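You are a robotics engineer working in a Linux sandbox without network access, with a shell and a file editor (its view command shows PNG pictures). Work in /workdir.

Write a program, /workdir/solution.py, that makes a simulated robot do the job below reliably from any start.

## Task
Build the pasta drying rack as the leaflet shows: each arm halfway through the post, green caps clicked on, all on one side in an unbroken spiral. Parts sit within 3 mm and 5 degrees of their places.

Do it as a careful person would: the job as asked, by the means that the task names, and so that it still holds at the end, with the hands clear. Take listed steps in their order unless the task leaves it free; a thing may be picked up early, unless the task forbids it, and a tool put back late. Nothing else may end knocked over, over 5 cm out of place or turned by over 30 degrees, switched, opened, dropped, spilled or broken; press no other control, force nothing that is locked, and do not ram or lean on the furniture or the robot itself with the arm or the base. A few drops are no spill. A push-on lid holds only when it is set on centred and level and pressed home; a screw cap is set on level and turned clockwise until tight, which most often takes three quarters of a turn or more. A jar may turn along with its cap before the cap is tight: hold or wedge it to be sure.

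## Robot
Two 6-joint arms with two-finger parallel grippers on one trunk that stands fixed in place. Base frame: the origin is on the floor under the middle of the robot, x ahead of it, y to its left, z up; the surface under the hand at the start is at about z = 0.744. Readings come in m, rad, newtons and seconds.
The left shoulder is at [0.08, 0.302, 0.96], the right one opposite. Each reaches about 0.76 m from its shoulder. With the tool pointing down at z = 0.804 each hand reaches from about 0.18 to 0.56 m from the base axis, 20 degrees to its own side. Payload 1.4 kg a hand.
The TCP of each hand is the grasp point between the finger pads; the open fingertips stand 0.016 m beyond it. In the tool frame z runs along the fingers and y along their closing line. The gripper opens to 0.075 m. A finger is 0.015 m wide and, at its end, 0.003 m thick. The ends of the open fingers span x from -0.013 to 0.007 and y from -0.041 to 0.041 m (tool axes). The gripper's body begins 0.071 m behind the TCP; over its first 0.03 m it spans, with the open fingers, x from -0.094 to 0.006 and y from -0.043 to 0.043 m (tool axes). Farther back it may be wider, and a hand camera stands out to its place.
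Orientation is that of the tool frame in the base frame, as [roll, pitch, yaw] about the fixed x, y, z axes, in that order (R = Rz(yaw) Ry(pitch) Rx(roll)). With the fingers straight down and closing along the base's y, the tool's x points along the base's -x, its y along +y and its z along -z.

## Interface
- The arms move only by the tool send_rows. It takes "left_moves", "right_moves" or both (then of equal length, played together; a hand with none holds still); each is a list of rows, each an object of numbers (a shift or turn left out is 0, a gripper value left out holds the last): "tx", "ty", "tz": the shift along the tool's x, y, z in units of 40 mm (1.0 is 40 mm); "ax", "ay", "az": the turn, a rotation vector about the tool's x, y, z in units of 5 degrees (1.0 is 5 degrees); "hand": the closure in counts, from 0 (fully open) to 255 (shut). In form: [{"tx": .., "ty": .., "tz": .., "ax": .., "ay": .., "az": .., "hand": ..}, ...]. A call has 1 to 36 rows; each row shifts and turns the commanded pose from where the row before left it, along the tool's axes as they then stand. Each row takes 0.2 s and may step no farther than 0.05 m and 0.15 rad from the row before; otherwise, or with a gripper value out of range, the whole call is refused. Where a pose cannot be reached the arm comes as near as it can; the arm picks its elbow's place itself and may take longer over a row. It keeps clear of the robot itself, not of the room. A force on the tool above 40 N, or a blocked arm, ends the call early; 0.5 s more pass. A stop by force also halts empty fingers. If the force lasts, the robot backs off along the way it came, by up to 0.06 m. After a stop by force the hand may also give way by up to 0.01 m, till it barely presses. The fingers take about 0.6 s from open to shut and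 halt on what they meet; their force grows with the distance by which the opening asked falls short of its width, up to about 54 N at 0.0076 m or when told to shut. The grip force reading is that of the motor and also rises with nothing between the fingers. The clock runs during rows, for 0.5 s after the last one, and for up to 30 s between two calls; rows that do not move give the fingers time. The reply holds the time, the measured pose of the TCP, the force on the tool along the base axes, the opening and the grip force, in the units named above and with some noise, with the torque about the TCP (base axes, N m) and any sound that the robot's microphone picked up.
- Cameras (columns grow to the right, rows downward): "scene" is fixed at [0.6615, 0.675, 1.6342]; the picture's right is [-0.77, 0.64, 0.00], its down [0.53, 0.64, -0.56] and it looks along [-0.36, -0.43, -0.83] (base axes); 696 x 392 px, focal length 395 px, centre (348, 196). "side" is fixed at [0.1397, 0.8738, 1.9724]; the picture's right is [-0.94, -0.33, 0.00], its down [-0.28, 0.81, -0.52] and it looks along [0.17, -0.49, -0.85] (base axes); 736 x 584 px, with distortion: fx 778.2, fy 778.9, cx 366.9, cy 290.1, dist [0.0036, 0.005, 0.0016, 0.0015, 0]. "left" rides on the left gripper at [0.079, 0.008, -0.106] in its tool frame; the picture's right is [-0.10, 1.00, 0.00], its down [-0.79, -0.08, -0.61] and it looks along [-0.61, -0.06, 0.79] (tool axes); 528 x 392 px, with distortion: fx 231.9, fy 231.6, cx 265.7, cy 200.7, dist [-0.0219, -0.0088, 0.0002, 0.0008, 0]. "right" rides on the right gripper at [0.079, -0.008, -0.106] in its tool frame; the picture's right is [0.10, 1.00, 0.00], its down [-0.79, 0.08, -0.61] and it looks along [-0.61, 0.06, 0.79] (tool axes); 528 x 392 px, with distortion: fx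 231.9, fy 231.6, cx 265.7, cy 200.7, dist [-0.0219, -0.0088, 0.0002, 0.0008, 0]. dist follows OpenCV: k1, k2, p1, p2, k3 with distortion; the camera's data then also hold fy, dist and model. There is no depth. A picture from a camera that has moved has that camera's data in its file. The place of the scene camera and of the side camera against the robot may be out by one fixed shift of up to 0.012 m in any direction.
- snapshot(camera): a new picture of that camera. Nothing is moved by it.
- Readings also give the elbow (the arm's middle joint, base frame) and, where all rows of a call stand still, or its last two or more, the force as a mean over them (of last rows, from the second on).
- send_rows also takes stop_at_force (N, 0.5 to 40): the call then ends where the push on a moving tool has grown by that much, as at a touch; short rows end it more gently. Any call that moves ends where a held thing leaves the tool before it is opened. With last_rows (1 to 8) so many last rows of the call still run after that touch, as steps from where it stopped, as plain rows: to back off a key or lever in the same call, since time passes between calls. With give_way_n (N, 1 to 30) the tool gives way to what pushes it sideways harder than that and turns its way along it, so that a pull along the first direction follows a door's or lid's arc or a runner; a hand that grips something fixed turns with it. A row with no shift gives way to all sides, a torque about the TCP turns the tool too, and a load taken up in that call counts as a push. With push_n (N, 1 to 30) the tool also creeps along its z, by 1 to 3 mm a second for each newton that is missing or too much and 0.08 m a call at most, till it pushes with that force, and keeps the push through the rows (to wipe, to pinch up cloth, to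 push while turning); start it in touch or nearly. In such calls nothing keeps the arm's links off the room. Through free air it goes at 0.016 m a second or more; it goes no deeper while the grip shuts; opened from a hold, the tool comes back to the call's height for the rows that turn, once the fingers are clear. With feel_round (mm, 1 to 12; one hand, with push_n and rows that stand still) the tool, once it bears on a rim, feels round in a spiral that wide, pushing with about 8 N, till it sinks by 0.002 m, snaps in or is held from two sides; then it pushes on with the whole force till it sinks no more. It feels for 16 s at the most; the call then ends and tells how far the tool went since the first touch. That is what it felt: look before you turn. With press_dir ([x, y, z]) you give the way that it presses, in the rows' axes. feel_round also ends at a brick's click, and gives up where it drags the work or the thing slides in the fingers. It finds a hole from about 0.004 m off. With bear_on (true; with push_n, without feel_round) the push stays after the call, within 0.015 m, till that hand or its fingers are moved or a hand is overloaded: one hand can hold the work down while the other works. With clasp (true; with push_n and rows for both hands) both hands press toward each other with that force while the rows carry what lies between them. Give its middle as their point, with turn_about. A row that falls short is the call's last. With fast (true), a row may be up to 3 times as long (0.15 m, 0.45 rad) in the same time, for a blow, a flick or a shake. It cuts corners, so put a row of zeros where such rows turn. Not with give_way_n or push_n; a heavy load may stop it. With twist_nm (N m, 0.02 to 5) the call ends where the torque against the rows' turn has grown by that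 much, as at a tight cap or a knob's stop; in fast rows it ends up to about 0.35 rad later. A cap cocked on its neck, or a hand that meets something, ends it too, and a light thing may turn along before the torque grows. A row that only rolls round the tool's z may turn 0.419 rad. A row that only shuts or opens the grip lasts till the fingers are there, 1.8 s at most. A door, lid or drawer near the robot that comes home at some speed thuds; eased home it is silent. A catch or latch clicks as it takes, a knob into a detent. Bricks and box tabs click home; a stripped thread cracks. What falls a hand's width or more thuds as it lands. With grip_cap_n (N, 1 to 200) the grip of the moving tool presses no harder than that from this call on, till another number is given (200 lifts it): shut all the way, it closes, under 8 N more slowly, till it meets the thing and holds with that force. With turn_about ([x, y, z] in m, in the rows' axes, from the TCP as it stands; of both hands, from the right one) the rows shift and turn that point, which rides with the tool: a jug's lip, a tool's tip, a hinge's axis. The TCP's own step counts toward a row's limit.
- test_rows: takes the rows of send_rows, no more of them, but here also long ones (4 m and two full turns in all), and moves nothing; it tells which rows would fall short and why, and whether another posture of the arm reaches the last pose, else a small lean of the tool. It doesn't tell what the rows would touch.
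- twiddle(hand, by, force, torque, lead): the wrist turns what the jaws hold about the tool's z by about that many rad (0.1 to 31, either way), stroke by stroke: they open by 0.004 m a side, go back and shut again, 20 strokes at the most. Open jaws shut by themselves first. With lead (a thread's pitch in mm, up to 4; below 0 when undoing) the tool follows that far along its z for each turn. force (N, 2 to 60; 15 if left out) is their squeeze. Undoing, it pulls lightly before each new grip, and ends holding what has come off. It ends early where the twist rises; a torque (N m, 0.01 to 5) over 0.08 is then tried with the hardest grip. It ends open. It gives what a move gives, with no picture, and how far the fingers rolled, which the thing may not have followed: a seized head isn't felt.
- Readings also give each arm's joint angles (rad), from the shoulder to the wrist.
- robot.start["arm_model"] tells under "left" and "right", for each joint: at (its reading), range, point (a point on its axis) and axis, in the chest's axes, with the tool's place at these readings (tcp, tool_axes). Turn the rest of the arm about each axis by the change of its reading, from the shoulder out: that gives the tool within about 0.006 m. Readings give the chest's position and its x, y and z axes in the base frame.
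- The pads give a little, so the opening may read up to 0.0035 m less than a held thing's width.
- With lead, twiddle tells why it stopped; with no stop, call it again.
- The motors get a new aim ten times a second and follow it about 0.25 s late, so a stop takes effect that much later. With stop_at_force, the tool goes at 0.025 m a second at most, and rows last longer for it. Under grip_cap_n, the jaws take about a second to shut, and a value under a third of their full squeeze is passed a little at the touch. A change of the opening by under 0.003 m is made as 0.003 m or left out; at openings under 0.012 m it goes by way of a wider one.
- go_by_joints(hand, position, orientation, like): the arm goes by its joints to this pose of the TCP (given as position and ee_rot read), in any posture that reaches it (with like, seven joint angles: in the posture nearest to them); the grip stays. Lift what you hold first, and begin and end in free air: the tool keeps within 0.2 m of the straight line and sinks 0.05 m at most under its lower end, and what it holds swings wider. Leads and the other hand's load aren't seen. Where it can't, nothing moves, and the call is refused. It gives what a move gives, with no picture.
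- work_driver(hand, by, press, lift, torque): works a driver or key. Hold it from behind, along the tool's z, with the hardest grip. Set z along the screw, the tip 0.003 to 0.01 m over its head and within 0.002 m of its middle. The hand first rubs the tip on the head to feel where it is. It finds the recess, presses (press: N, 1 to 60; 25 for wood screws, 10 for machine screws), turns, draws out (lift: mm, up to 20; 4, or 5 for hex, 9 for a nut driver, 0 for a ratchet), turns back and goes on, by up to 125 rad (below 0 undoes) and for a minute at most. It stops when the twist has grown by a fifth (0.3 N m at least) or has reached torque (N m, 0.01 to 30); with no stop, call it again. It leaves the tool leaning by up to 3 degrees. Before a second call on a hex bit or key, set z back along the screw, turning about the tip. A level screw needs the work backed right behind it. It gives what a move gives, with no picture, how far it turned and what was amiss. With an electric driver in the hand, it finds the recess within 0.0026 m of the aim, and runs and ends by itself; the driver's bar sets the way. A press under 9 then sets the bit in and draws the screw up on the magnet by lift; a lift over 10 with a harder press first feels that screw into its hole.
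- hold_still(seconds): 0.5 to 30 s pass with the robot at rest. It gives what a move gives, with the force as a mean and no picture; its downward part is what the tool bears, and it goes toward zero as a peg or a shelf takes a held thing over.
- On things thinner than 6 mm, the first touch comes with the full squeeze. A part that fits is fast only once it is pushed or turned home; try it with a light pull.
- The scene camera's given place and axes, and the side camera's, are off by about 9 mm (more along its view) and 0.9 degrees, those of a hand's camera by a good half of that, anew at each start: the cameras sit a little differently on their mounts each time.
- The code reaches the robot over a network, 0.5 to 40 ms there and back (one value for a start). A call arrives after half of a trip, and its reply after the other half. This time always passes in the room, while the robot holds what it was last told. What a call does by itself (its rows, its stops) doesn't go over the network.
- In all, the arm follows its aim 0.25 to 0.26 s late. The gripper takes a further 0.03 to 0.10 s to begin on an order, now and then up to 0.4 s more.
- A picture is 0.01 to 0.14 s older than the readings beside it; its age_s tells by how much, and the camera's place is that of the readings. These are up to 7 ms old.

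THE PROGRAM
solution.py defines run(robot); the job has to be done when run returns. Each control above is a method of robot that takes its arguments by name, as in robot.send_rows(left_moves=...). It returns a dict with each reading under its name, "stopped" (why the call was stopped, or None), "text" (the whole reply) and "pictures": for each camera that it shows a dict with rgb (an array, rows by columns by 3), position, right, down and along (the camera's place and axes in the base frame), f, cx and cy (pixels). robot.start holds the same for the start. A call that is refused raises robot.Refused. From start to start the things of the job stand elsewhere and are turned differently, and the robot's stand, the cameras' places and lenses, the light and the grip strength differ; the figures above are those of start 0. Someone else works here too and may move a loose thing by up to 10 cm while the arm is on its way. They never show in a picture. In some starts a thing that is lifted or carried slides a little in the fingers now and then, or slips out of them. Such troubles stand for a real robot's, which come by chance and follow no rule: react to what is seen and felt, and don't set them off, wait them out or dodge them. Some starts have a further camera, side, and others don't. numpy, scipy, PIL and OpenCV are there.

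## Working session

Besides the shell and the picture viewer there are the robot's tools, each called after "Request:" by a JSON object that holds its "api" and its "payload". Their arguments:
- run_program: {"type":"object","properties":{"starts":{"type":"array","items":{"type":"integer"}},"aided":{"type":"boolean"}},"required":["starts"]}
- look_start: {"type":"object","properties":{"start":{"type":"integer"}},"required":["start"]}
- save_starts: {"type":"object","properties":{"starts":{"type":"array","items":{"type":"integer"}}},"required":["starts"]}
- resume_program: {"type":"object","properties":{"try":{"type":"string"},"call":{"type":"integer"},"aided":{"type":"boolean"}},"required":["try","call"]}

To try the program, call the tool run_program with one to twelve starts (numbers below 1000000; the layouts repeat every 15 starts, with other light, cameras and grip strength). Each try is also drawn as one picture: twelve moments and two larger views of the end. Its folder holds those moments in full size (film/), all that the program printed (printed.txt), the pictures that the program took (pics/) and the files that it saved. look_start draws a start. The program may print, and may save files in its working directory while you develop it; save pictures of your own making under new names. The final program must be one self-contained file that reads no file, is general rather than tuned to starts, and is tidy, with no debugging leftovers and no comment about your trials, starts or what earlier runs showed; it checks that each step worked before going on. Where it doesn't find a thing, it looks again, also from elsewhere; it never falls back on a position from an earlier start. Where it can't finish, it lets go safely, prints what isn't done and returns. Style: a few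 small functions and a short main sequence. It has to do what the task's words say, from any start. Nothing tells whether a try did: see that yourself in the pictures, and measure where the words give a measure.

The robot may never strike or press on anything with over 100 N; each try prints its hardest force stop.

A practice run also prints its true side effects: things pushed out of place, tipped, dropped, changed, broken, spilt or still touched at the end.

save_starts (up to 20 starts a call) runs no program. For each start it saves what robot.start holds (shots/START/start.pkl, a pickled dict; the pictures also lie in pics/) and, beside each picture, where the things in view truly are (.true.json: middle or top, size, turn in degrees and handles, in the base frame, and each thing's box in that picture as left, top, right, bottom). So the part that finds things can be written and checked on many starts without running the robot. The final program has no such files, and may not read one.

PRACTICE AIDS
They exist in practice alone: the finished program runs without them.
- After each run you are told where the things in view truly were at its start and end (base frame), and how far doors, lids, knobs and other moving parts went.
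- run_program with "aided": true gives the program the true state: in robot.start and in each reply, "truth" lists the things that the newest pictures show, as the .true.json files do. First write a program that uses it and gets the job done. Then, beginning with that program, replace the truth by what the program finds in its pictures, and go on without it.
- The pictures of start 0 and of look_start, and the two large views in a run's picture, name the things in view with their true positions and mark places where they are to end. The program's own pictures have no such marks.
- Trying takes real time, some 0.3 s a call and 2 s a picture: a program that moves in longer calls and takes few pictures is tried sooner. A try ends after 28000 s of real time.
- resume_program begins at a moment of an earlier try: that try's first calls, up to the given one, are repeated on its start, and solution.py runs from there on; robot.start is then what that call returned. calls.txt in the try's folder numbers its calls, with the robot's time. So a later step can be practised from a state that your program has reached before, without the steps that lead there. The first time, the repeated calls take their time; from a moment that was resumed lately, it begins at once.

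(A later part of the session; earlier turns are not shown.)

View /workdir/runs/033_start1217/film.png

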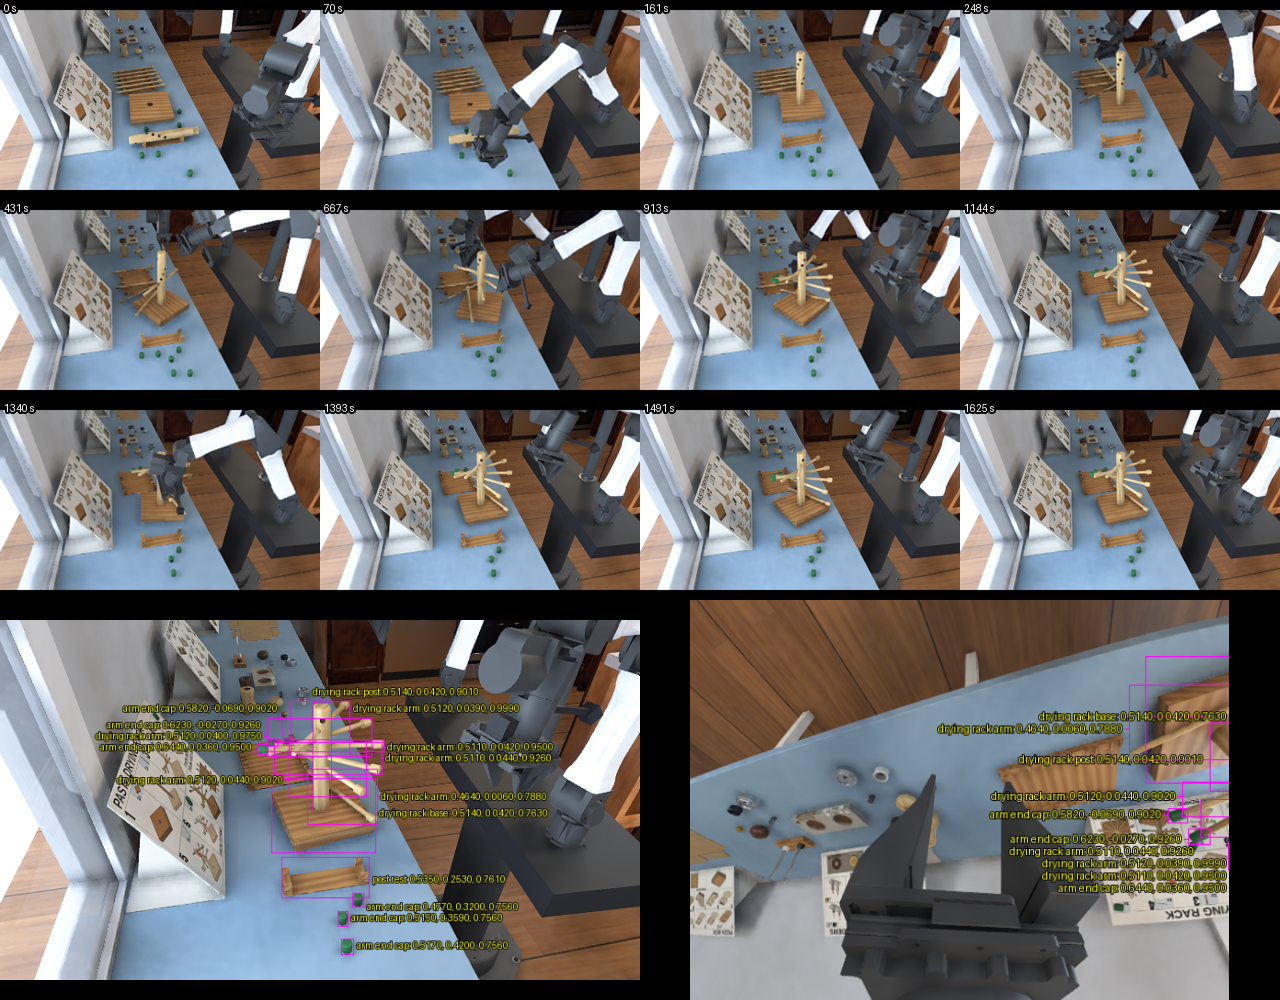

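```bash
cd /workdir && cat src/i_handling.py src/k_arms.py
```

```text
# ---------------------------------------------------------------- taking and letting go

OPENING, POST_OPENING = 0.044, 0.068
OTHER = {LEFT: RIGHT, RIGHT: LEFT}


def opening(name):
    return POST_OPENING if name == "post" else OPENING


def best_of(options, merit, what, enough=0.02):
    """The option with the most merit beyond its cost; options come as (cost, option)."""
    best, best_value = None, -np.inf
    for cost, option in sorted(options, key=lambda pair: pair[0]):
        if enough - cost <= best_value:
            break
        value = min(merit(option), enough)
        if value > 0.003 and value - cost > best_value:
            best, best_value = option, value - cost
            note = round(value / MM), round(cost / MM)  # DEV
    if best is None:
        raise NoWay("no way to " + what)
    LOG('  best', what, note)  # DEV
    return best


def best_roll(space, poses, what, wished=lambda roll: ROOMY):
    """The roll of a round thing, in degrees, that makes the tool poses which depend on it easiest."""
    def merit(roll):
        now = space.merit(*poses(roll))
        return now > 0 and min(now, max(wished(roll), 0.006))

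    rolls = [(-0.004 * leeway(space.limb.angles(poses(roll)[0])), roll) for roll in range(0, 360, 10)]
    return best_of(rolls, merit, what)


def rod_grasp(along, pitch, roll, pinch=PINCH / 2):
    """A tool pose, in a rod's frame, that pinches it so far along it, leaning toward its far end."""
    return pose(along * MM * Z, roll * DEG * Z) @ pose(turn=pitch * DEG * Y) @ pose(-pinch)


def from_the_top(T):
    """The roll, in degrees, with which a grasp comes down on a rod that has this pose."""
    return heading(-T[2, :2]) / DEG


def holding(world, hand, name, grasp):
    """The world as it would be with this thing in the hand."""
    world = world.copy()
    world.put(name, hand, inv(grasp))
    return world


def tool_for(world, hand, name, wanted):
    """The tool pose that gives the thing in the hand the wanted pose."""
    return wanted @ inv(world[name]) @ world[hand]


def later_space(rig, hand, world, width=OPENING):
    """The room for the open hand, leaving aside its load and the other arm, which will make way."""
    return rig.space(hand, world=world, width=width, without=[*world.parts(hand), *world.bodies(OTHER[hand] + " foot")])


def picking_merit(space, T):
    return space.merit(raised(T, 0.008), backed(T), raised(T))


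def take_hold(rig, hand, name, grasp):
    """Shuts the fingers on a thing, looking on the way whether it is still in its place."""
    world, planned = rig.world, rig.world[name] @ grasp
    rig.grip(hand, opening(name))
    for moved in (2, 1):
        rig.travel(hand, backed(world[name] @ grasp))
        rig.check(hand, [name], moved, if_in_view=True)
        if norm(offset(planned, world[name] @ grasp)[:3]) > 0.02:
            rig.doubtful.add(name)
            raise Setback(name + " has moved")
        if norm(offset(world[hand], backed(world[name] @ grasp))[:3]) < 0.012:
            break
    rig.glide(hand, backed(world[name] @ grasp, 0.025), speed=0.05)
    rig.check(hand, [name], 0.5, if_in_view=True)
    rig.glide(hand, world[name] @ grasp, speed=0.05)
    rig.settle(hand, world[name] @ grasp, world[name] @ grasp, (2, 1, 1.5))
    if not EMPTY < rig.grip(hand, 0) < (2 * (POST_RADIUS if name == "post" else CAP_RADIUS) + 2) * MM:
        raise Setback(f"the {hand} fingers did not get hold of {name}")


def centre_in_fingers(world, hand, name):
    """Takes in that the pads hold a round thing squarely and midway between them."""
    world.attach(name, hand)
    world.loosen(name, spread((0.7, 2, 0.7), (2, 1, 2)), about=world[hand] @ pose(PINCH))
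    held = inv(world[hand]) @ world[name]
    axis = held[:3, 2]
    pinched = held[:3, 3] + axis * ((PINCH - held[:3, 3]) @ axis)
    squared = pose(pinched * [1, 0, 1], np.cross(axis, unit(axis * [1, 0, 1]))) @ pose(-pinched)
    world.constrain(name, hand, world[hand] @ squared @ held, spread((99, 0.3, 99), (0.3, 99, 99)),
                    world[hand] @ pose(pinched, np.arctan2(axis[0], axis[2]) * Y))


def pick(rig, hand, name, grasp):
    """Takes a thing off the table or its rest."""
    park(rig, OTHER[hand])
    take_hold(rig, hand, name, grasp)
    rig.world.frames[name].seat, rig.taken_from[name] = None, rig.world[name]
    centre_in_fingers(rig.world, hand, name)
    withdraw(rig, hand, raised(rig.world[hand]))


def bring(rig, hand, wanted):
    """Carries the held thing to a pose, and makes up for any slip in the fingers that shows there."""
    world, name = rig.world, rig.held(hand)
    for _ in range(2):
        rig.travel(hand, tool_for(world, hand, name, wanted))
        rig.check(hand, [name], 3.5)
        if norm(offset(world[hand], tool_for(world, hand, name, wanted)) / spread(15, 7)) < 1:
            return


def withdraw(rig, hand, T):
    rig.limbs[hand].refuge = T
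    rig.glide(hand, T)


def let_go(rig, hand):
    """Eases any push, opens the fingers and draws them back."""
    world, limb, name = rig.world, rig.limbs[hand], rig.held(hand)
    if limb.push[1].any() or not limb.aim_known:
        rig.glide(hand, world[hand], push=TOUCHING)
    if name:
        rig.release(name)
    rig.grip(hand, POST_OPENING if limb.width > 0.03 else OPENING)
    withdraw(rig, hand, backed(world[hand]))


def feel_in(rig, hand, camera, target, entry, tip, depth, force):
    """Dabs the held thing at an opening until it goes in; there its frame tip meets the target's frame entry."""
    world, name = rig.world, rig.held(hand)
    for attempt in range(12):
        aside = 0.7 * np.sqrt(max(attempt - 2, 0)) * np.array([np.cos(2.4 * attempt), np.sin(2.4 * attempt), 0])

        def tool(deep, twist=0):
            place = pose((aside + deep * Z) * MM, twist * DEG * Z)
            return tool_for(world, hand, name, world[target] @ entry @ place @ inv(tip))

        rig.limbs[hand].refuge = tool(-25)
        rig.glide(hand, tool(-5))
        rig.check(camera, [name, target], 1.5 if attempt else 0.5)
        if rig.settle(hand, tool(-3), world[target] @ entry, (0.8, 0.8, 2)) > 6:
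            break
        before = offset(world[target] @ entry, world[name] @ tip)  # DEV
        rig.glide(hand, tool(3), push=TOUCHING)
        touch = offset(world[target] @ entry, world[name] @ tip)  # DEV
        push = (world[name] @ tip)[:3, 3], force * (world[target] @ entry)[:3, 2]
        rig.glide(hand, tool(3, 3), tool((3 + depth) / 2, -3), tool(depth), push=push)
        blind = offset(world[target] @ entry, world[name] @ tip)  # DEV
        rig.check(camera, [name, target], 3)
        reached = offset(world[target] @ entry, world[name] @ tip)
        LOG('   dab', before[:3] / MM, touch[:3] / MM, blind[:3] / MM, reached / spread(1, 1))  # DEV
        if reached[2] > 3.5 * MM and norm(reached[:2]) < 6 * MM:
            return
    raise Setback(f"{name} and {target} did not go together")


def meetings(rig, grasps):
    """Tool poses for both hands, with their costs, in which they have these grasps of one rod in front of the chest."""
    def tools(hand, place):
        poses = [place @ pose(turn=roll * DEG * Z) @ grasps[hand] for roll in range(0, 360, 15)]
        return [(-0.006 * slack, T) for T in poses if (slack := leeway(rig.limbs[hand].angles(T))) > 0.1]

    middle = pose(-(grasps[LEFT][2, 3] + grasps[RIGHT][2, 3]) / 2 * Z)
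    for x, z, slope in itertools.product((0.38, 0.33), (0.97, 1.05, 1.13), (0, -35, 35, -70, 70)):
        place = pose([x, 0, z], (slope + 90 * np.sign(grasps[RIGHT][2, 3] - grasps[LEFT][2, 3])) * DEG * X) @ middle
        for (left_cost, left), (right_cost, right) in itertools.product(tools(LEFT, place), tools(RIGHT, place)):
            yield 0.01 * (z - x) + 5e-5 * abs(slope) + left_cost + right_cost, {LEFT: left, RIGHT: right}


def hand_over(rig, giver, *grasps, later_merit=lambda grasp: ROOMY):
    """Passes a rod from one hand to the other, which takes it with one of these grasps, from whichever side suits."""
    world, name, taker = rig.world, rig.held(giver), OTHER[giver]
    held = inv(world[name]) @ world[giver]
    spaces = {hand: later_space(rig, hand, world, opening(name)) for hand in HANDS}

    def merit(option):
        poses = {hand: (T, backed(T)) for hand, T in option[1].items()}
        left, right = (Group(spaces[hand].swept(*poses[hand])) for hand in HANDS)
        apart = left.gap(right, ROOMY) - 0.015
        each = (spaces[hand].merit(*poses[hand]) for hand in HANDS)
        return apart > 0 and min(apart, loaded.merit(poses[giver][0]) / 2, *each)

    def taking_grasp():
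        def rolled(roll):
            return pose(turn=roll * DEG * Z) @ grasp

        return rolled(best_roll(rig.space(taker, width=opening(name)),
                                lambda roll: (world[name] @ rolled(roll), backed(world[name] @ rolled(roll))),
                                "take over " + name, wished=lambda roll: later_merit(rolled(roll))))

    park(rig, taker)
    loaded = rig.space(giver)
    options = [(cost, (grasp, tools)) for grasp in grasps for cost, tools in meetings(rig, {giver: held, taker: grasp})]
    grasp, tools = best_of(options, merit, "hand over " + name, 0.018)
    rig.travel(giver, tools[giver])
    rig.check(giver, [name], 3)
    rig.grip(taker, opening(name))
    rig.travel(taker, backed(world[name] @ taking_grasp()))
    rig.check(taker, [name], 2, if_in_view=True)
    take_hold(rig, taker, name, taking_grasp())
    centre_in_fingers(world, taker, name)
    let_go(rig, giver)
    park(rig, giver)


def resting(world, hand, tilt):
    """A stance on the table for the held thing, tilted by so many degrees, in which the fingers close level."""
    name = world.on(hand)[0]
    stance = pose(turn=tilt * DEG * Y) @ pose(turn=(np.pi / 2 - heading((inv(world[name]) @ world[hand])[:3, 1])) * Z)
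    return raised(stance, -apply(stance, world.frames[name].shape.points)[:, 2].min())


def bare_places(rig, name, stance, near, barred=False):
    """Poses, with their costs, in which a thing can rest on a bare part of the table near a point."""
    world = rig.world
    busy = grown(footprint(world.bodies("table").values()) | ~rig.terrain.bare, 0.025) | barred
    spots = GRID[::4, ::4][~busy[::4, ::4]]
    places = [(0.03 * norm(spot - near), world["table"] @ pose([*spot, 0], turn * DEG * Z) @ stance)
              for spot in spots[np.argsort(norm(spots - near, axis=1))[:300]] for turn in range(0, 360, 15)]
    return [(cost, T) for cost, T in places if not busy[cells(apply(T, world.frames[name].shape.points))].any()]


def put_down(rig, hand, places):
    """Sets the held thing down in the best of these places."""
    world, limb, name = rig.world, rig.limbs[hand], rig.held(hand)
    space, grasp = rig.space(hand, width=opening(name), without=[name]), inv(world[name]) @ world[hand]
    places = [(cost + 0.002 * np.abs(limb.angles(place @ grasp)[4:]).sum(), place) for cost, place in places]
    place = best_of(places, lambda place: picking_merit(space, place @ grasp), "put down " + name, 0.007)
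    bring(rig, hand, raised(place))
    rig.glide(hand, tool_for(world, hand, name, raised(place, 0.008)))
    rig.glide(hand, tool_for(world, hand, name, raised(place, -0.003)), speed=0.02, push=TOUCHING)
    rests = inv(world["table"]) @ place
    rests[:2, 3] = world[name][:2, 3]
    world.put(name, "table", rests)
    let_go(rig, hand)
    rig.check(hand, [name], 4)


def put_back(rig, hand):
    """Returns the held thing to where it was taken from, or else lays it near there."""
    name = rig.held(hand)
    place = rig.taken_from[name]
    park(rig, OTHER[hand])
    rig.doubtful.add(name)
    try:
        put_down(rig, hand, [(0, place @ pose(turn=roll * DEG * Z)) for roll in range(0, 360, 15)])
    except NoWay:
        rig.fallen.add(name)
        put_down(rig, hand, [option for tilt in (90, -90) for option in
                             bare_places(rig, name, resting(rig.world, hand, tilt), place[:2, 3], racks_ground(rig))])
# ---------------------------------------------------------------- holding arms, turning the rack

HEAD, TAIL = -1, 1
CAP_SEAT = ARM_END - CAP_HALF
TURNING_FORCE, POST_ROCKS = 4.0, 1.3 * DEG


def end_grasps(world, arm, end):
    """Grasps of one end of an arm, with their costs."""
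    flip = pose(turn=np.pi * X * (end == TAIL))
    along = CAP_SEAT if end == HEAD or world.on(arm) else ARM_TIP - 12
    top = from_the_top(world[arm] @ flip)
    return [((abs(roll) + 2 * abs(pitch - 55)) * 3e-5, flip @ rod_grasp(-along, pitch, top + roll))
            for pitch in range(25, 101, 15) for roll in range(-105, 106, 15)]


def holding_merit(space, T):
    return space.merit(T, backed(T))


def hold_end(rig, hand, arm, end, grasp=None):
    world, space = rig.world, rig.space(hand, width=OPENING)
    if grasp is None:
        grasp = best_of(end_grasps(world, arm, end), lambda grasp: holding_merit(space, world[arm] @ grasp),
                        "hold " + arm, 0.011)
    name = world.on(arm)[0] if end == TAIL and world.on(arm) else arm
    take_hold(rig, hand, name, inv(world[name]) @ world[arm] @ grasp)


def off_centre(world, arm):
    """How far an arm has gone beyond the middle of its hole."""
    return offset(world["post"] @ world.frames[arm].seat[1], world[arm])[2]


def slide_arm(rig, hand, camera):
    """Slides the held arm to near the middle of its hole. Friction rocks the post, so it is led a little downhill."""
    world, arm = rig.world, rig.held(hand)
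    level = unit(world[arm][:3, 2] * (X + Y))

    def slide(way):
        goal, axis = off_centre(world, arm) + way, unit(level - np.sign(way) * POST_ROCKS * Z)
        middle = (world["post"] @ world.frames[arm].seat[1])[:3, 3]
        motion = pose(middle + goal * axis, np.cross(world[arm][:3, 2], axis)) @ pose(-world[arm][:3, 3])
        rig.glide(hand, motion @ world[hand], speed=0.05, push=TOUCHING)
        rig.check(camera, ["post", arm], 2)
        LOG('  thread', round(goal / MM), offset(world["post"] @ world.frames[arm].seat[1], world[arm]) / spread(1, 1))  # DEV
        return abs(off_centre(world, arm) - goal) < 0.01

    for _ in range(10):
        way = np.clip(-off_centre(world, arm), -0.031, 0.031)
        if abs(way) < 0.006:
            return
        if not slide(way):
            slide(-0.01 * np.sign(way))
    raise Setback(arm + " is stuck in the post")


def watch(rig, hand, arm):
    """The camera with which to watch a hand slide an arm: that of the other hand, if it can get a view."""
    world, home = rig.world, pose(-off_centre(rig.world, arm) * rig.world[arm][:3, 2]) @ rig.world[hand]
    with contextlib.suppress(NoWay):
        rig.look_from(OTHER[hand], arm, [-0.07 * Z, 0.135 * Z], distances=(0.25, 0.3), pitches=(20, 35, 50),
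                      reserved=rig.space(hand).swept(backed(world[hand]), home, backed(home)))
        return OTHER[hand]
    LOG('  best', 'NO VIEW ' + arm, (0, 0))  # DEV
    return hand


def centre_and_let_go(rig, hand, arm, moved):
    """Slides the arm that a hand has hold of to the middle of its hole."""
    world, camera = rig.world, watch(rig, hand, arm)
    rig.check(camera, [arm, "post"], moved)
    world.attach(arm, hand)
    slide_arm(rig, hand, camera)
    for attempt in range(6):
        LOG('  centre', round(off_centre(world, arm) / MM, 1))  # DEV
        if abs(off_centre(world, arm)) < (0.7 + 0.1 * attempt) * MM:
            break
        rig.settle(hand, pose(-off_centre(world, arm) * world[arm][:3, 2]) @ world[hand], world[arm], (4, 4, 0.5))
        rig.check(camera, [arm, "post"])
    let_go(rig, hand)
    rig.check(camera, [arm, "post"])
    LOG('  centre end', round(off_centre(world, arm) / MM, 1))  # DEV


def centre_arm(rig, arm):
    """Takes a threaded arm by the handiest end and centres it."""
    ways = sorted(itertools.product(HANDS, (HEAD, TAIL)),
                  key=lambda way: norm(apply(rig.world[arm], way[1] * 0.13 * Z) - FOOT[way[0]][:3, 3]))
    for hand, end in ways:
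        with contextlib.suppress(NoWay):
            hold_end(rig, hand, arm, end)
            break
    else:
        raise NoWay("no way to hold " + arm)
    centre_and_let_go(rig, hand, arm, moved=1)
    park(rig, *HANDS)


def plan_stroke(rig, turn):
    """The most of a turn that can be done at once: its angle, the arm, the left hand's end and both grasps."""
    world, count = rig.world, int(abs(turn) / (10 * DEG)) + 1
    stages = [move_rack(world.copy(), 0, turn * i / count) for i in range(count + 1)]
    spaces = {hand: [later_space(rig, hand, stage) for stage in stages] for hand in HANDS}

    def share(hand, arm, grasp):
        merits = (holding_merit(space, stage[arm] @ grasp) for space, stage in zip(spaces[hand], stages))
        return (len(list(itertools.takewhile(lambda merit: merit > 0.01, merits))) - 1) / count

    def start(arm, end):
        return np.sign(turn) * wrap(heading(end * world[arm][:3, 2]) - np.pi / 2)

    strokes, ideal = [], -min(abs(turn) / 2, 40 * DEG)
    levers = sorted(itertools.product(world.on("post"), (HEAD, TAIL)), key=lambda lever: abs(start(*lever) - ideal))
    for arm, end in levers[:3]:
        most = min(1, (75 * DEG - start(arm, end)) / abs(turn))
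        with contextlib.suppress(NoWay):
            grasps = {hand: best_of(end_grasps(world, arm, end * SIDE[hand]), functools.partial(share, hand, arm),
                                    "turn the rack", most) for hand in HANDS}
            strokes.append((turn * min(most, *(share(hand, arm, grasps[hand]) for hand in HANDS)), arm, end, grasps))
            if strokes[-1][0] == turn:
                break
    if not strokes:
        raise NoWay("no way to turn the rack")
    return max(strokes, key=lambda stroke: abs(stroke[0]))


def swing(rig, turn, force):
    """Both hands, on the ends of an arm, go round the post and push along their way; gives how far they got."""
    world, paths, pushes = rig.world, {}, {}
    before = np.array([apply(world[hand], PINCH / 2) for hand in HANDS])
    post, rows = world["post"][:3, 3], int(abs(turn) / (3.5 * DEG)) + 2
    motions = [pose(post, turn * (i + 1) / rows * Z) @ pose(-post) for i in range(rows)]
    for hand, pinch in zip(HANDS, before):
        path = rig.limbs[hand].line([motion @ world[hand] for motion in motions])
        paths[hand] = [piece[-1] for piece in np.split(path, rows)]
        pushes[hand] = pinch, force * np.cross(Z, unit((pinch - post) * (X + Y)))
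    try:
        rig.follow(paths, pushes)
    finally:
        after = np.array([apply(world[hand], PINCH / 2) for hand in HANDS])
        turned = wrap(heading(after[0] - after[1]) - heading(before[0] - before[1]))
        move_rack(world, np.mean(after - before, axis=0), turned)
    LOG('  swing', round(turn / DEG, 1), round(turned / DEG, 1), np.mean(after - before, axis=0) / MM)  # DEV
    return turned


def turn_rack(rig, k, direction):
    """Turns the rack, with a hand on each end of an arm, until hole k points this way."""
    world = rig.world
    for tolerance in (4, 10, 10, 12, 12):
        turn = wrap(direction - hole_heading(world["post"], k))
        LOG('turn', round(turn / DEG))  # DEV
        if abs(turn) < tolerance * DEG:
            return
        stroke, arm, end, grasps = plan_stroke(rig, turn)
        park(rig, RIGHT)
        for hand in HANDS:
            hold_end(rig, hand, arm, end * SIDE[hand], grasps[hand])
        slack = 3 * DEG * np.sign(stroke)
        left = stroke + slack
        for force in TURNING_FORCE * np.array([1, 1.3, 1.6]):
            if left / slack > 1:
                left -= swing(rig, left, force * np.sign(stroke))
        swing(rig, -slack, 0)
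        let_go(rig, LEFT)
        centre_and_let_go(rig, RIGHT, arm, moved=5)
        park(rig, LEFT)
    raise Setback("the rack did not turn")


def facing(rig, k, window, directions, plan):
    """Makes a plan for work at hole k; the rack is turned if the hole points badly or the work keeps failing."""
    if not rig.threaded:
        return plan()
    now = hole_heading(rig.world["post"], k) / DEG
    if not window[0] < now < window[1]:
        turn_rack(rig, k, directions[0] * DEG)
    elif rig.setbacks > 3:
        turn_rack(rig, k, max(directions, key=lambda direction: abs(direction - now)) * DEG)
    for direction in directions[1:]:
        with contextlib.suppress(NoWay):
            return plan()
        turn_rack(rig, k, direction * DEG)
    return plan()


# ---------------------------------------------------------------- threading arms

TIP = pose(ARM_TIP * MM * Z)
THROUGH = ARM_TIP + POST_RADIUS
PLAY_IN_HOLE = spread((0.4, 0.4, 100), (1, 1, 1000))
ROLLS = sorted(range(-105, 106, 15), key=abs)
ARM_HOLDS = [(abs(pitch - 65) * 1e-4 + (along + CAP_SEAT) * 2e-4, (along, pitch))
             for along in (-CAP_SEAT, -62) for pitch in range(40, 101, 5)]
MAKESHIFT_HOLDS = (LEFT, 120), (RIGHT, -CAP_SEAT), (RIGHT, -62), (LEFT, 0), (RIGHT, 0), (RIGHT, 120), (LEFT, -CAP_SEAT)
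BY_THE_TIP = pose(turn=np.pi * X) @ rod_grasp(-120, 55, 0), rod_grasp(120, 120, 0)
BY_THE_MIDDLE = pose(turn=np.pi * X) @ rod_grasp(0, 80, 0), rod_grasp(0, 90, 0)


def in_hole(k, depth, roll):
    return hole(k) @ pose((depth - THROUGH) * MM * Z, roll * DEG * Z)


def upright_roll(world, arm):
    """The roll in its hole with which the hand that holds an arm is right above it."""
    return -heading((inv(world[arm]) @ world[RIGHT])[:3, 2]) / DEG


def threading_poses(world, arm, k, roll):
    poses = [tool_for(world, RIGHT, arm, world["post"] @ in_hole(k, depth, roll)) for depth in (-25, 70, THROUGH)]
    return poses + [backed(poses[-1])]


def threading_merit(world, room, arm, k, grasp):
    later = holding(world, RIGHT, arm, grasp)
    run_up = room.above_ground(apply(world["post"] @ in_hole(k, -25, 0), ARM.points))
    return min(run_up, max(room.merit(*threading_poses(later, arm, k, roll)) for roll in ROLLS))


def first_hole(world):
    """The rack cannot be turned until it has an arm, so that goes into the lowest hole that points a handy way."""
    return next((k for k in (0, 1) if hole_heading(world["post"], k) > 33 * DEG), 2)


def first_arm_merit(rig, quarter):
    """How much room the first arm would have, with the post in this quarter of its socket."""
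    world = move_rack(rig.world.copy(), np.r_[rig.spot, 0] - rig.world["base"][:3, 3], 0)
    stand_post(world, quarter)
    room, k = later_space(rig, RIGHT, world), first_hole(world)
    return max(threading_merit(world, room, ARMS[0], k, rod_grasp(-CAP_SEAT, pitch, 0)) for pitch in (50, 65, 80))


def threading_grasp(rig, arm, k):
    merit = functools.partial(threading_merit, rig.world, later_space(rig, RIGHT, rig.world), arm, k)
    return best_of([(cost / 2, rod_grasp(*hold, 0)) for cost, hold in ARM_HOLDS], merit, "thread " + arm)


def plan_arm(rig, k):
    """The hand, the loose arm and the grasp that suit hole k best; if need be, the grasp is changed later."""
    world, spaces = rig.world, {hand: later_space(rig, hand, rig.world) for hand in HANDS}
    loose = sorted(at_hand(world, [arm for arm in ARMS if arm not in rig.threaded.values()]),
                   key=lambda arm: (arm in world.on("arm rest"), norm(world[arm][:2, 3] - rig.spot)))
    later_merit = functools.cache(lambda *hold: threading_merit(world, spaces[RIGHT], loose[0], k, rod_grasp(*hold, 0)))

    def grasp(arm, along, pitch):
        low = apply(inv(world["table"]) @ world[arm], along * MM * Z)[2] < 0.014
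        return rod_grasp(along, pitch, from_the_top(world[arm]), PINCH * (1.4 if low else 0.5))

    def merit_now(option):
        return 2 * picking_merit(spaces[option[0]], world[option[1]] @ grasp(*option[1:]))

    options = [(cost + 0.001 * i, (RIGHT, arm, *hold)) for i, arm in enumerate(loose) for cost, hold in ARM_HOLDS]
    try:
        option = best_of(options, lambda option: min(merit_now(option), later_merit(*option[2:])), "take an arm", 0.016)
    except NoWay:
        threading_grasp(rig, loose[0], k)
        options = [(0.002 * (i + j) + abs(pitch - 80) * 1e-4, (hand, arm, along, pitch)) for i, arm in enumerate(loose)
                   for j, (hand, along) in enumerate(MAKESHIFT_HOLDS) for pitch in range(40, 141, 10)]
        option = best_of(options, merit_now, "take an arm", 0.016)
    return option[0], option[1], grasp(*option[1:])


def regrip_arm(rig, arm, k):
    """Passes an arm from hand to hand until the right one holds it as hole k needs."""
    world = rig.world
    for _ in range(4):
        hand, room = world.frames[arm].parent, later_space(rig, RIGHT, world)
        grasp = inv(world[arm]) @ world[hand]
        if hand == RIGHT and grasp[2, 3] < 0.003 and threading_merit(world, room, arm, k, grasp) > 0.003:
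            return
        if hand == LEFT and grasp[2, 3] > -0.03:
            hand_over(rig, hand, threading_grasp(rig, arm, k))
        else:
            hand_over(rig, hand, *(BY_THE_TIP if grasp[2, 3] < 0.05 else BY_THE_MIDDLE))
    raise NoWay(f"no way to hold {arm} for threading")


def thread_arm(rig, k):
    world, arm, room = rig.world, rig.held(RIGHT), later_space(rig, RIGHT, rig.world)
    roll = best_of([(abs(roll) * 5e-5, upright_roll(world, arm) + roll) for roll in ROLLS],
                   lambda roll: room.merit(*threading_poses(world, arm, k, roll)), "thread " + arm, 0.03)

    def tool(depth):
        return tool_for(world, RIGHT, arm, world["post"] @ in_hole(k, depth, roll))

    park(rig, LEFT)
    bring(rig, RIGHT, world["post"] @ in_hole(k, -25, roll))
    way = rig.space(RIGHT).swept(*threading_poses(world, arm, k, roll))
    views = rig.cross_views(LEFT, arm, apply(TIP, [0.013 * Z, -0.02 * Z]), reserved=way)
    for view, depth in zip(views, (-12, -8)):
        rig.travel(LEFT, view)
        rig.check(LEFT, ["post", arm], 0.2)
        rig.glide(RIGHT, tool(depth))
    feel_in(rig, RIGHT, LEFT, "post", in_hole(k, 0.5, roll) @ TIP, TIP, depth=11, force=0.5)
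    rig.glide(RIGHT, tool(28), speed=0.05, push=TOUCHING)
    rig.check(LEFT, ["post", arm], 2)
    if norm(offset(world["post"] @ in_hole(k, 28, roll) @ TIP, world[arm] @ TIP)[:3]) > 0.012:
        raise Setback(arm + " is stuck in the mouth of its hole")
    rig.threaded[k], world.frames[arm].seat = arm, ("post", in_hole(k, THROUGH, roll), PLAY_IN_HOLE)
    slide_arm(rig, RIGHT, LEFT)
    let_go(rig, RIGHT)
    rig.check(LEFT, ["post", arm])
```

```bash
cd /workdir && cat dev/pics.py | head -30; awk '$2>160 && $2<420' runs/033_start1217/calls.txt | awk 'NR==1{print} {l=$0} END{print l}'; ls runs/033_start1217/pics | grep scene.png | sort -n | tr '\n' ' '; grep go_by runs/033_start1217/calls.txt | tr '\n' ';'
```

```text
"""pics.py RUN from to [step] [cols] [scale] [camera]: sheet of the program's saved pictures -> tmp/a.png"""
import sys,glob,cv2,numpy as np,os
run,a,b=sys.argv[1],int(sys.argv[2]),int(sys.argv[3]); step=int(sys.argv[4]); cols=int(sys.argv[5]); sc=float(sys.argv[6]); cam=sys.argv[7] if len(sys.argv)>7 else ''
fs=[f for f in sorted(glob.glob(f'/workdir/runs/{run}/pics/*{cam}.png'),key=lambda f:int(os.path.basename(f).split('_')[0])) if a<=int(os.path.basename(f).split('_')[0])<=b][::step]
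ims=[]
for f in fs:
    im=cv2.resize(cv2.imread(f),(int(528*sc),int(392*sc)),interpolation=cv2.INTER_AREA); cv2.putText(im,os.path.basename(f)[:-4],(3,14),0,.5,(0,255,255),1); ims.append(im)
while len(ims)%cols: ims.append(ims[0]*0)
cv2.imwrite('/workdir/tmp/a.png',np.vstack([np.hstack(ims[i:i+cols]) for i in range(0,len(ims),cols)])); print(len(fs))
113 160.6 s send_rows
292 419.7 s snapshot
000_scene.png 006_scene.png 155_scene.png 226_scene.png 230_scene.png 239_scene.png 767_scene.png 831_scene.png 839_scene.png 841_scene.png 921_scene.png 929_scene.png 931_scene.png 1000_scene.png 1008_scene.png 1010_scene.png 1055_scene.png 1063_scene.png 1065_scene.png 1 1.0 s go_by_joints;3 3.5 s go_by_joints;76 109.8 s go_by_joints;125 176.4 s go_by_joints;248 348.1 s go_by_joints;673 957.9 s go_by_joints;685 975.8 s go_by_joints;988 1451.2 s go_by_joints;994 1463.3 s go_by_joints;1065 1568.1 s go_by_joints;
```

```bash
cd /workdir && python3 dev/pics.py 033_start1217 113 250 1 1 0.1; ls runs/033_start1217/pics | grep png | sort -n | awk -F_ '$1>=113 && $1<=250' | tr '\n' ' '
```

```text
47
114_right.png 117_left.png 118_right.png 123_left.png 125_left.png 131_left.png 134_left.png 139_right.png 141_right.png 155_scene.png 156_side.png 157_left.png 158_right.png 161_right.png 163_right.png 168_right.png 170_right.png 177_right.png 179_left.png 184_left.png 187_left.png 193_left.png 195_left.png 204_left.png 206_left.png 208_left.png 210_left.png 212_left.png 215_left.png 217_left.png 220_left.png 226_scene.png 227_side.png 228_left.png 229_right.png 230_scene.png 231_right.png 232_left.png 233_side.png 235_left.png 237_left.png 239_scene.png 240_side.png 241_left.png 242_right.png 245_right.png 247_right.png 
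```

```bash
cd /workdir && python3 dev/pics.py 033_start1217 139 227 1 4 0.8
```

```text
26
```

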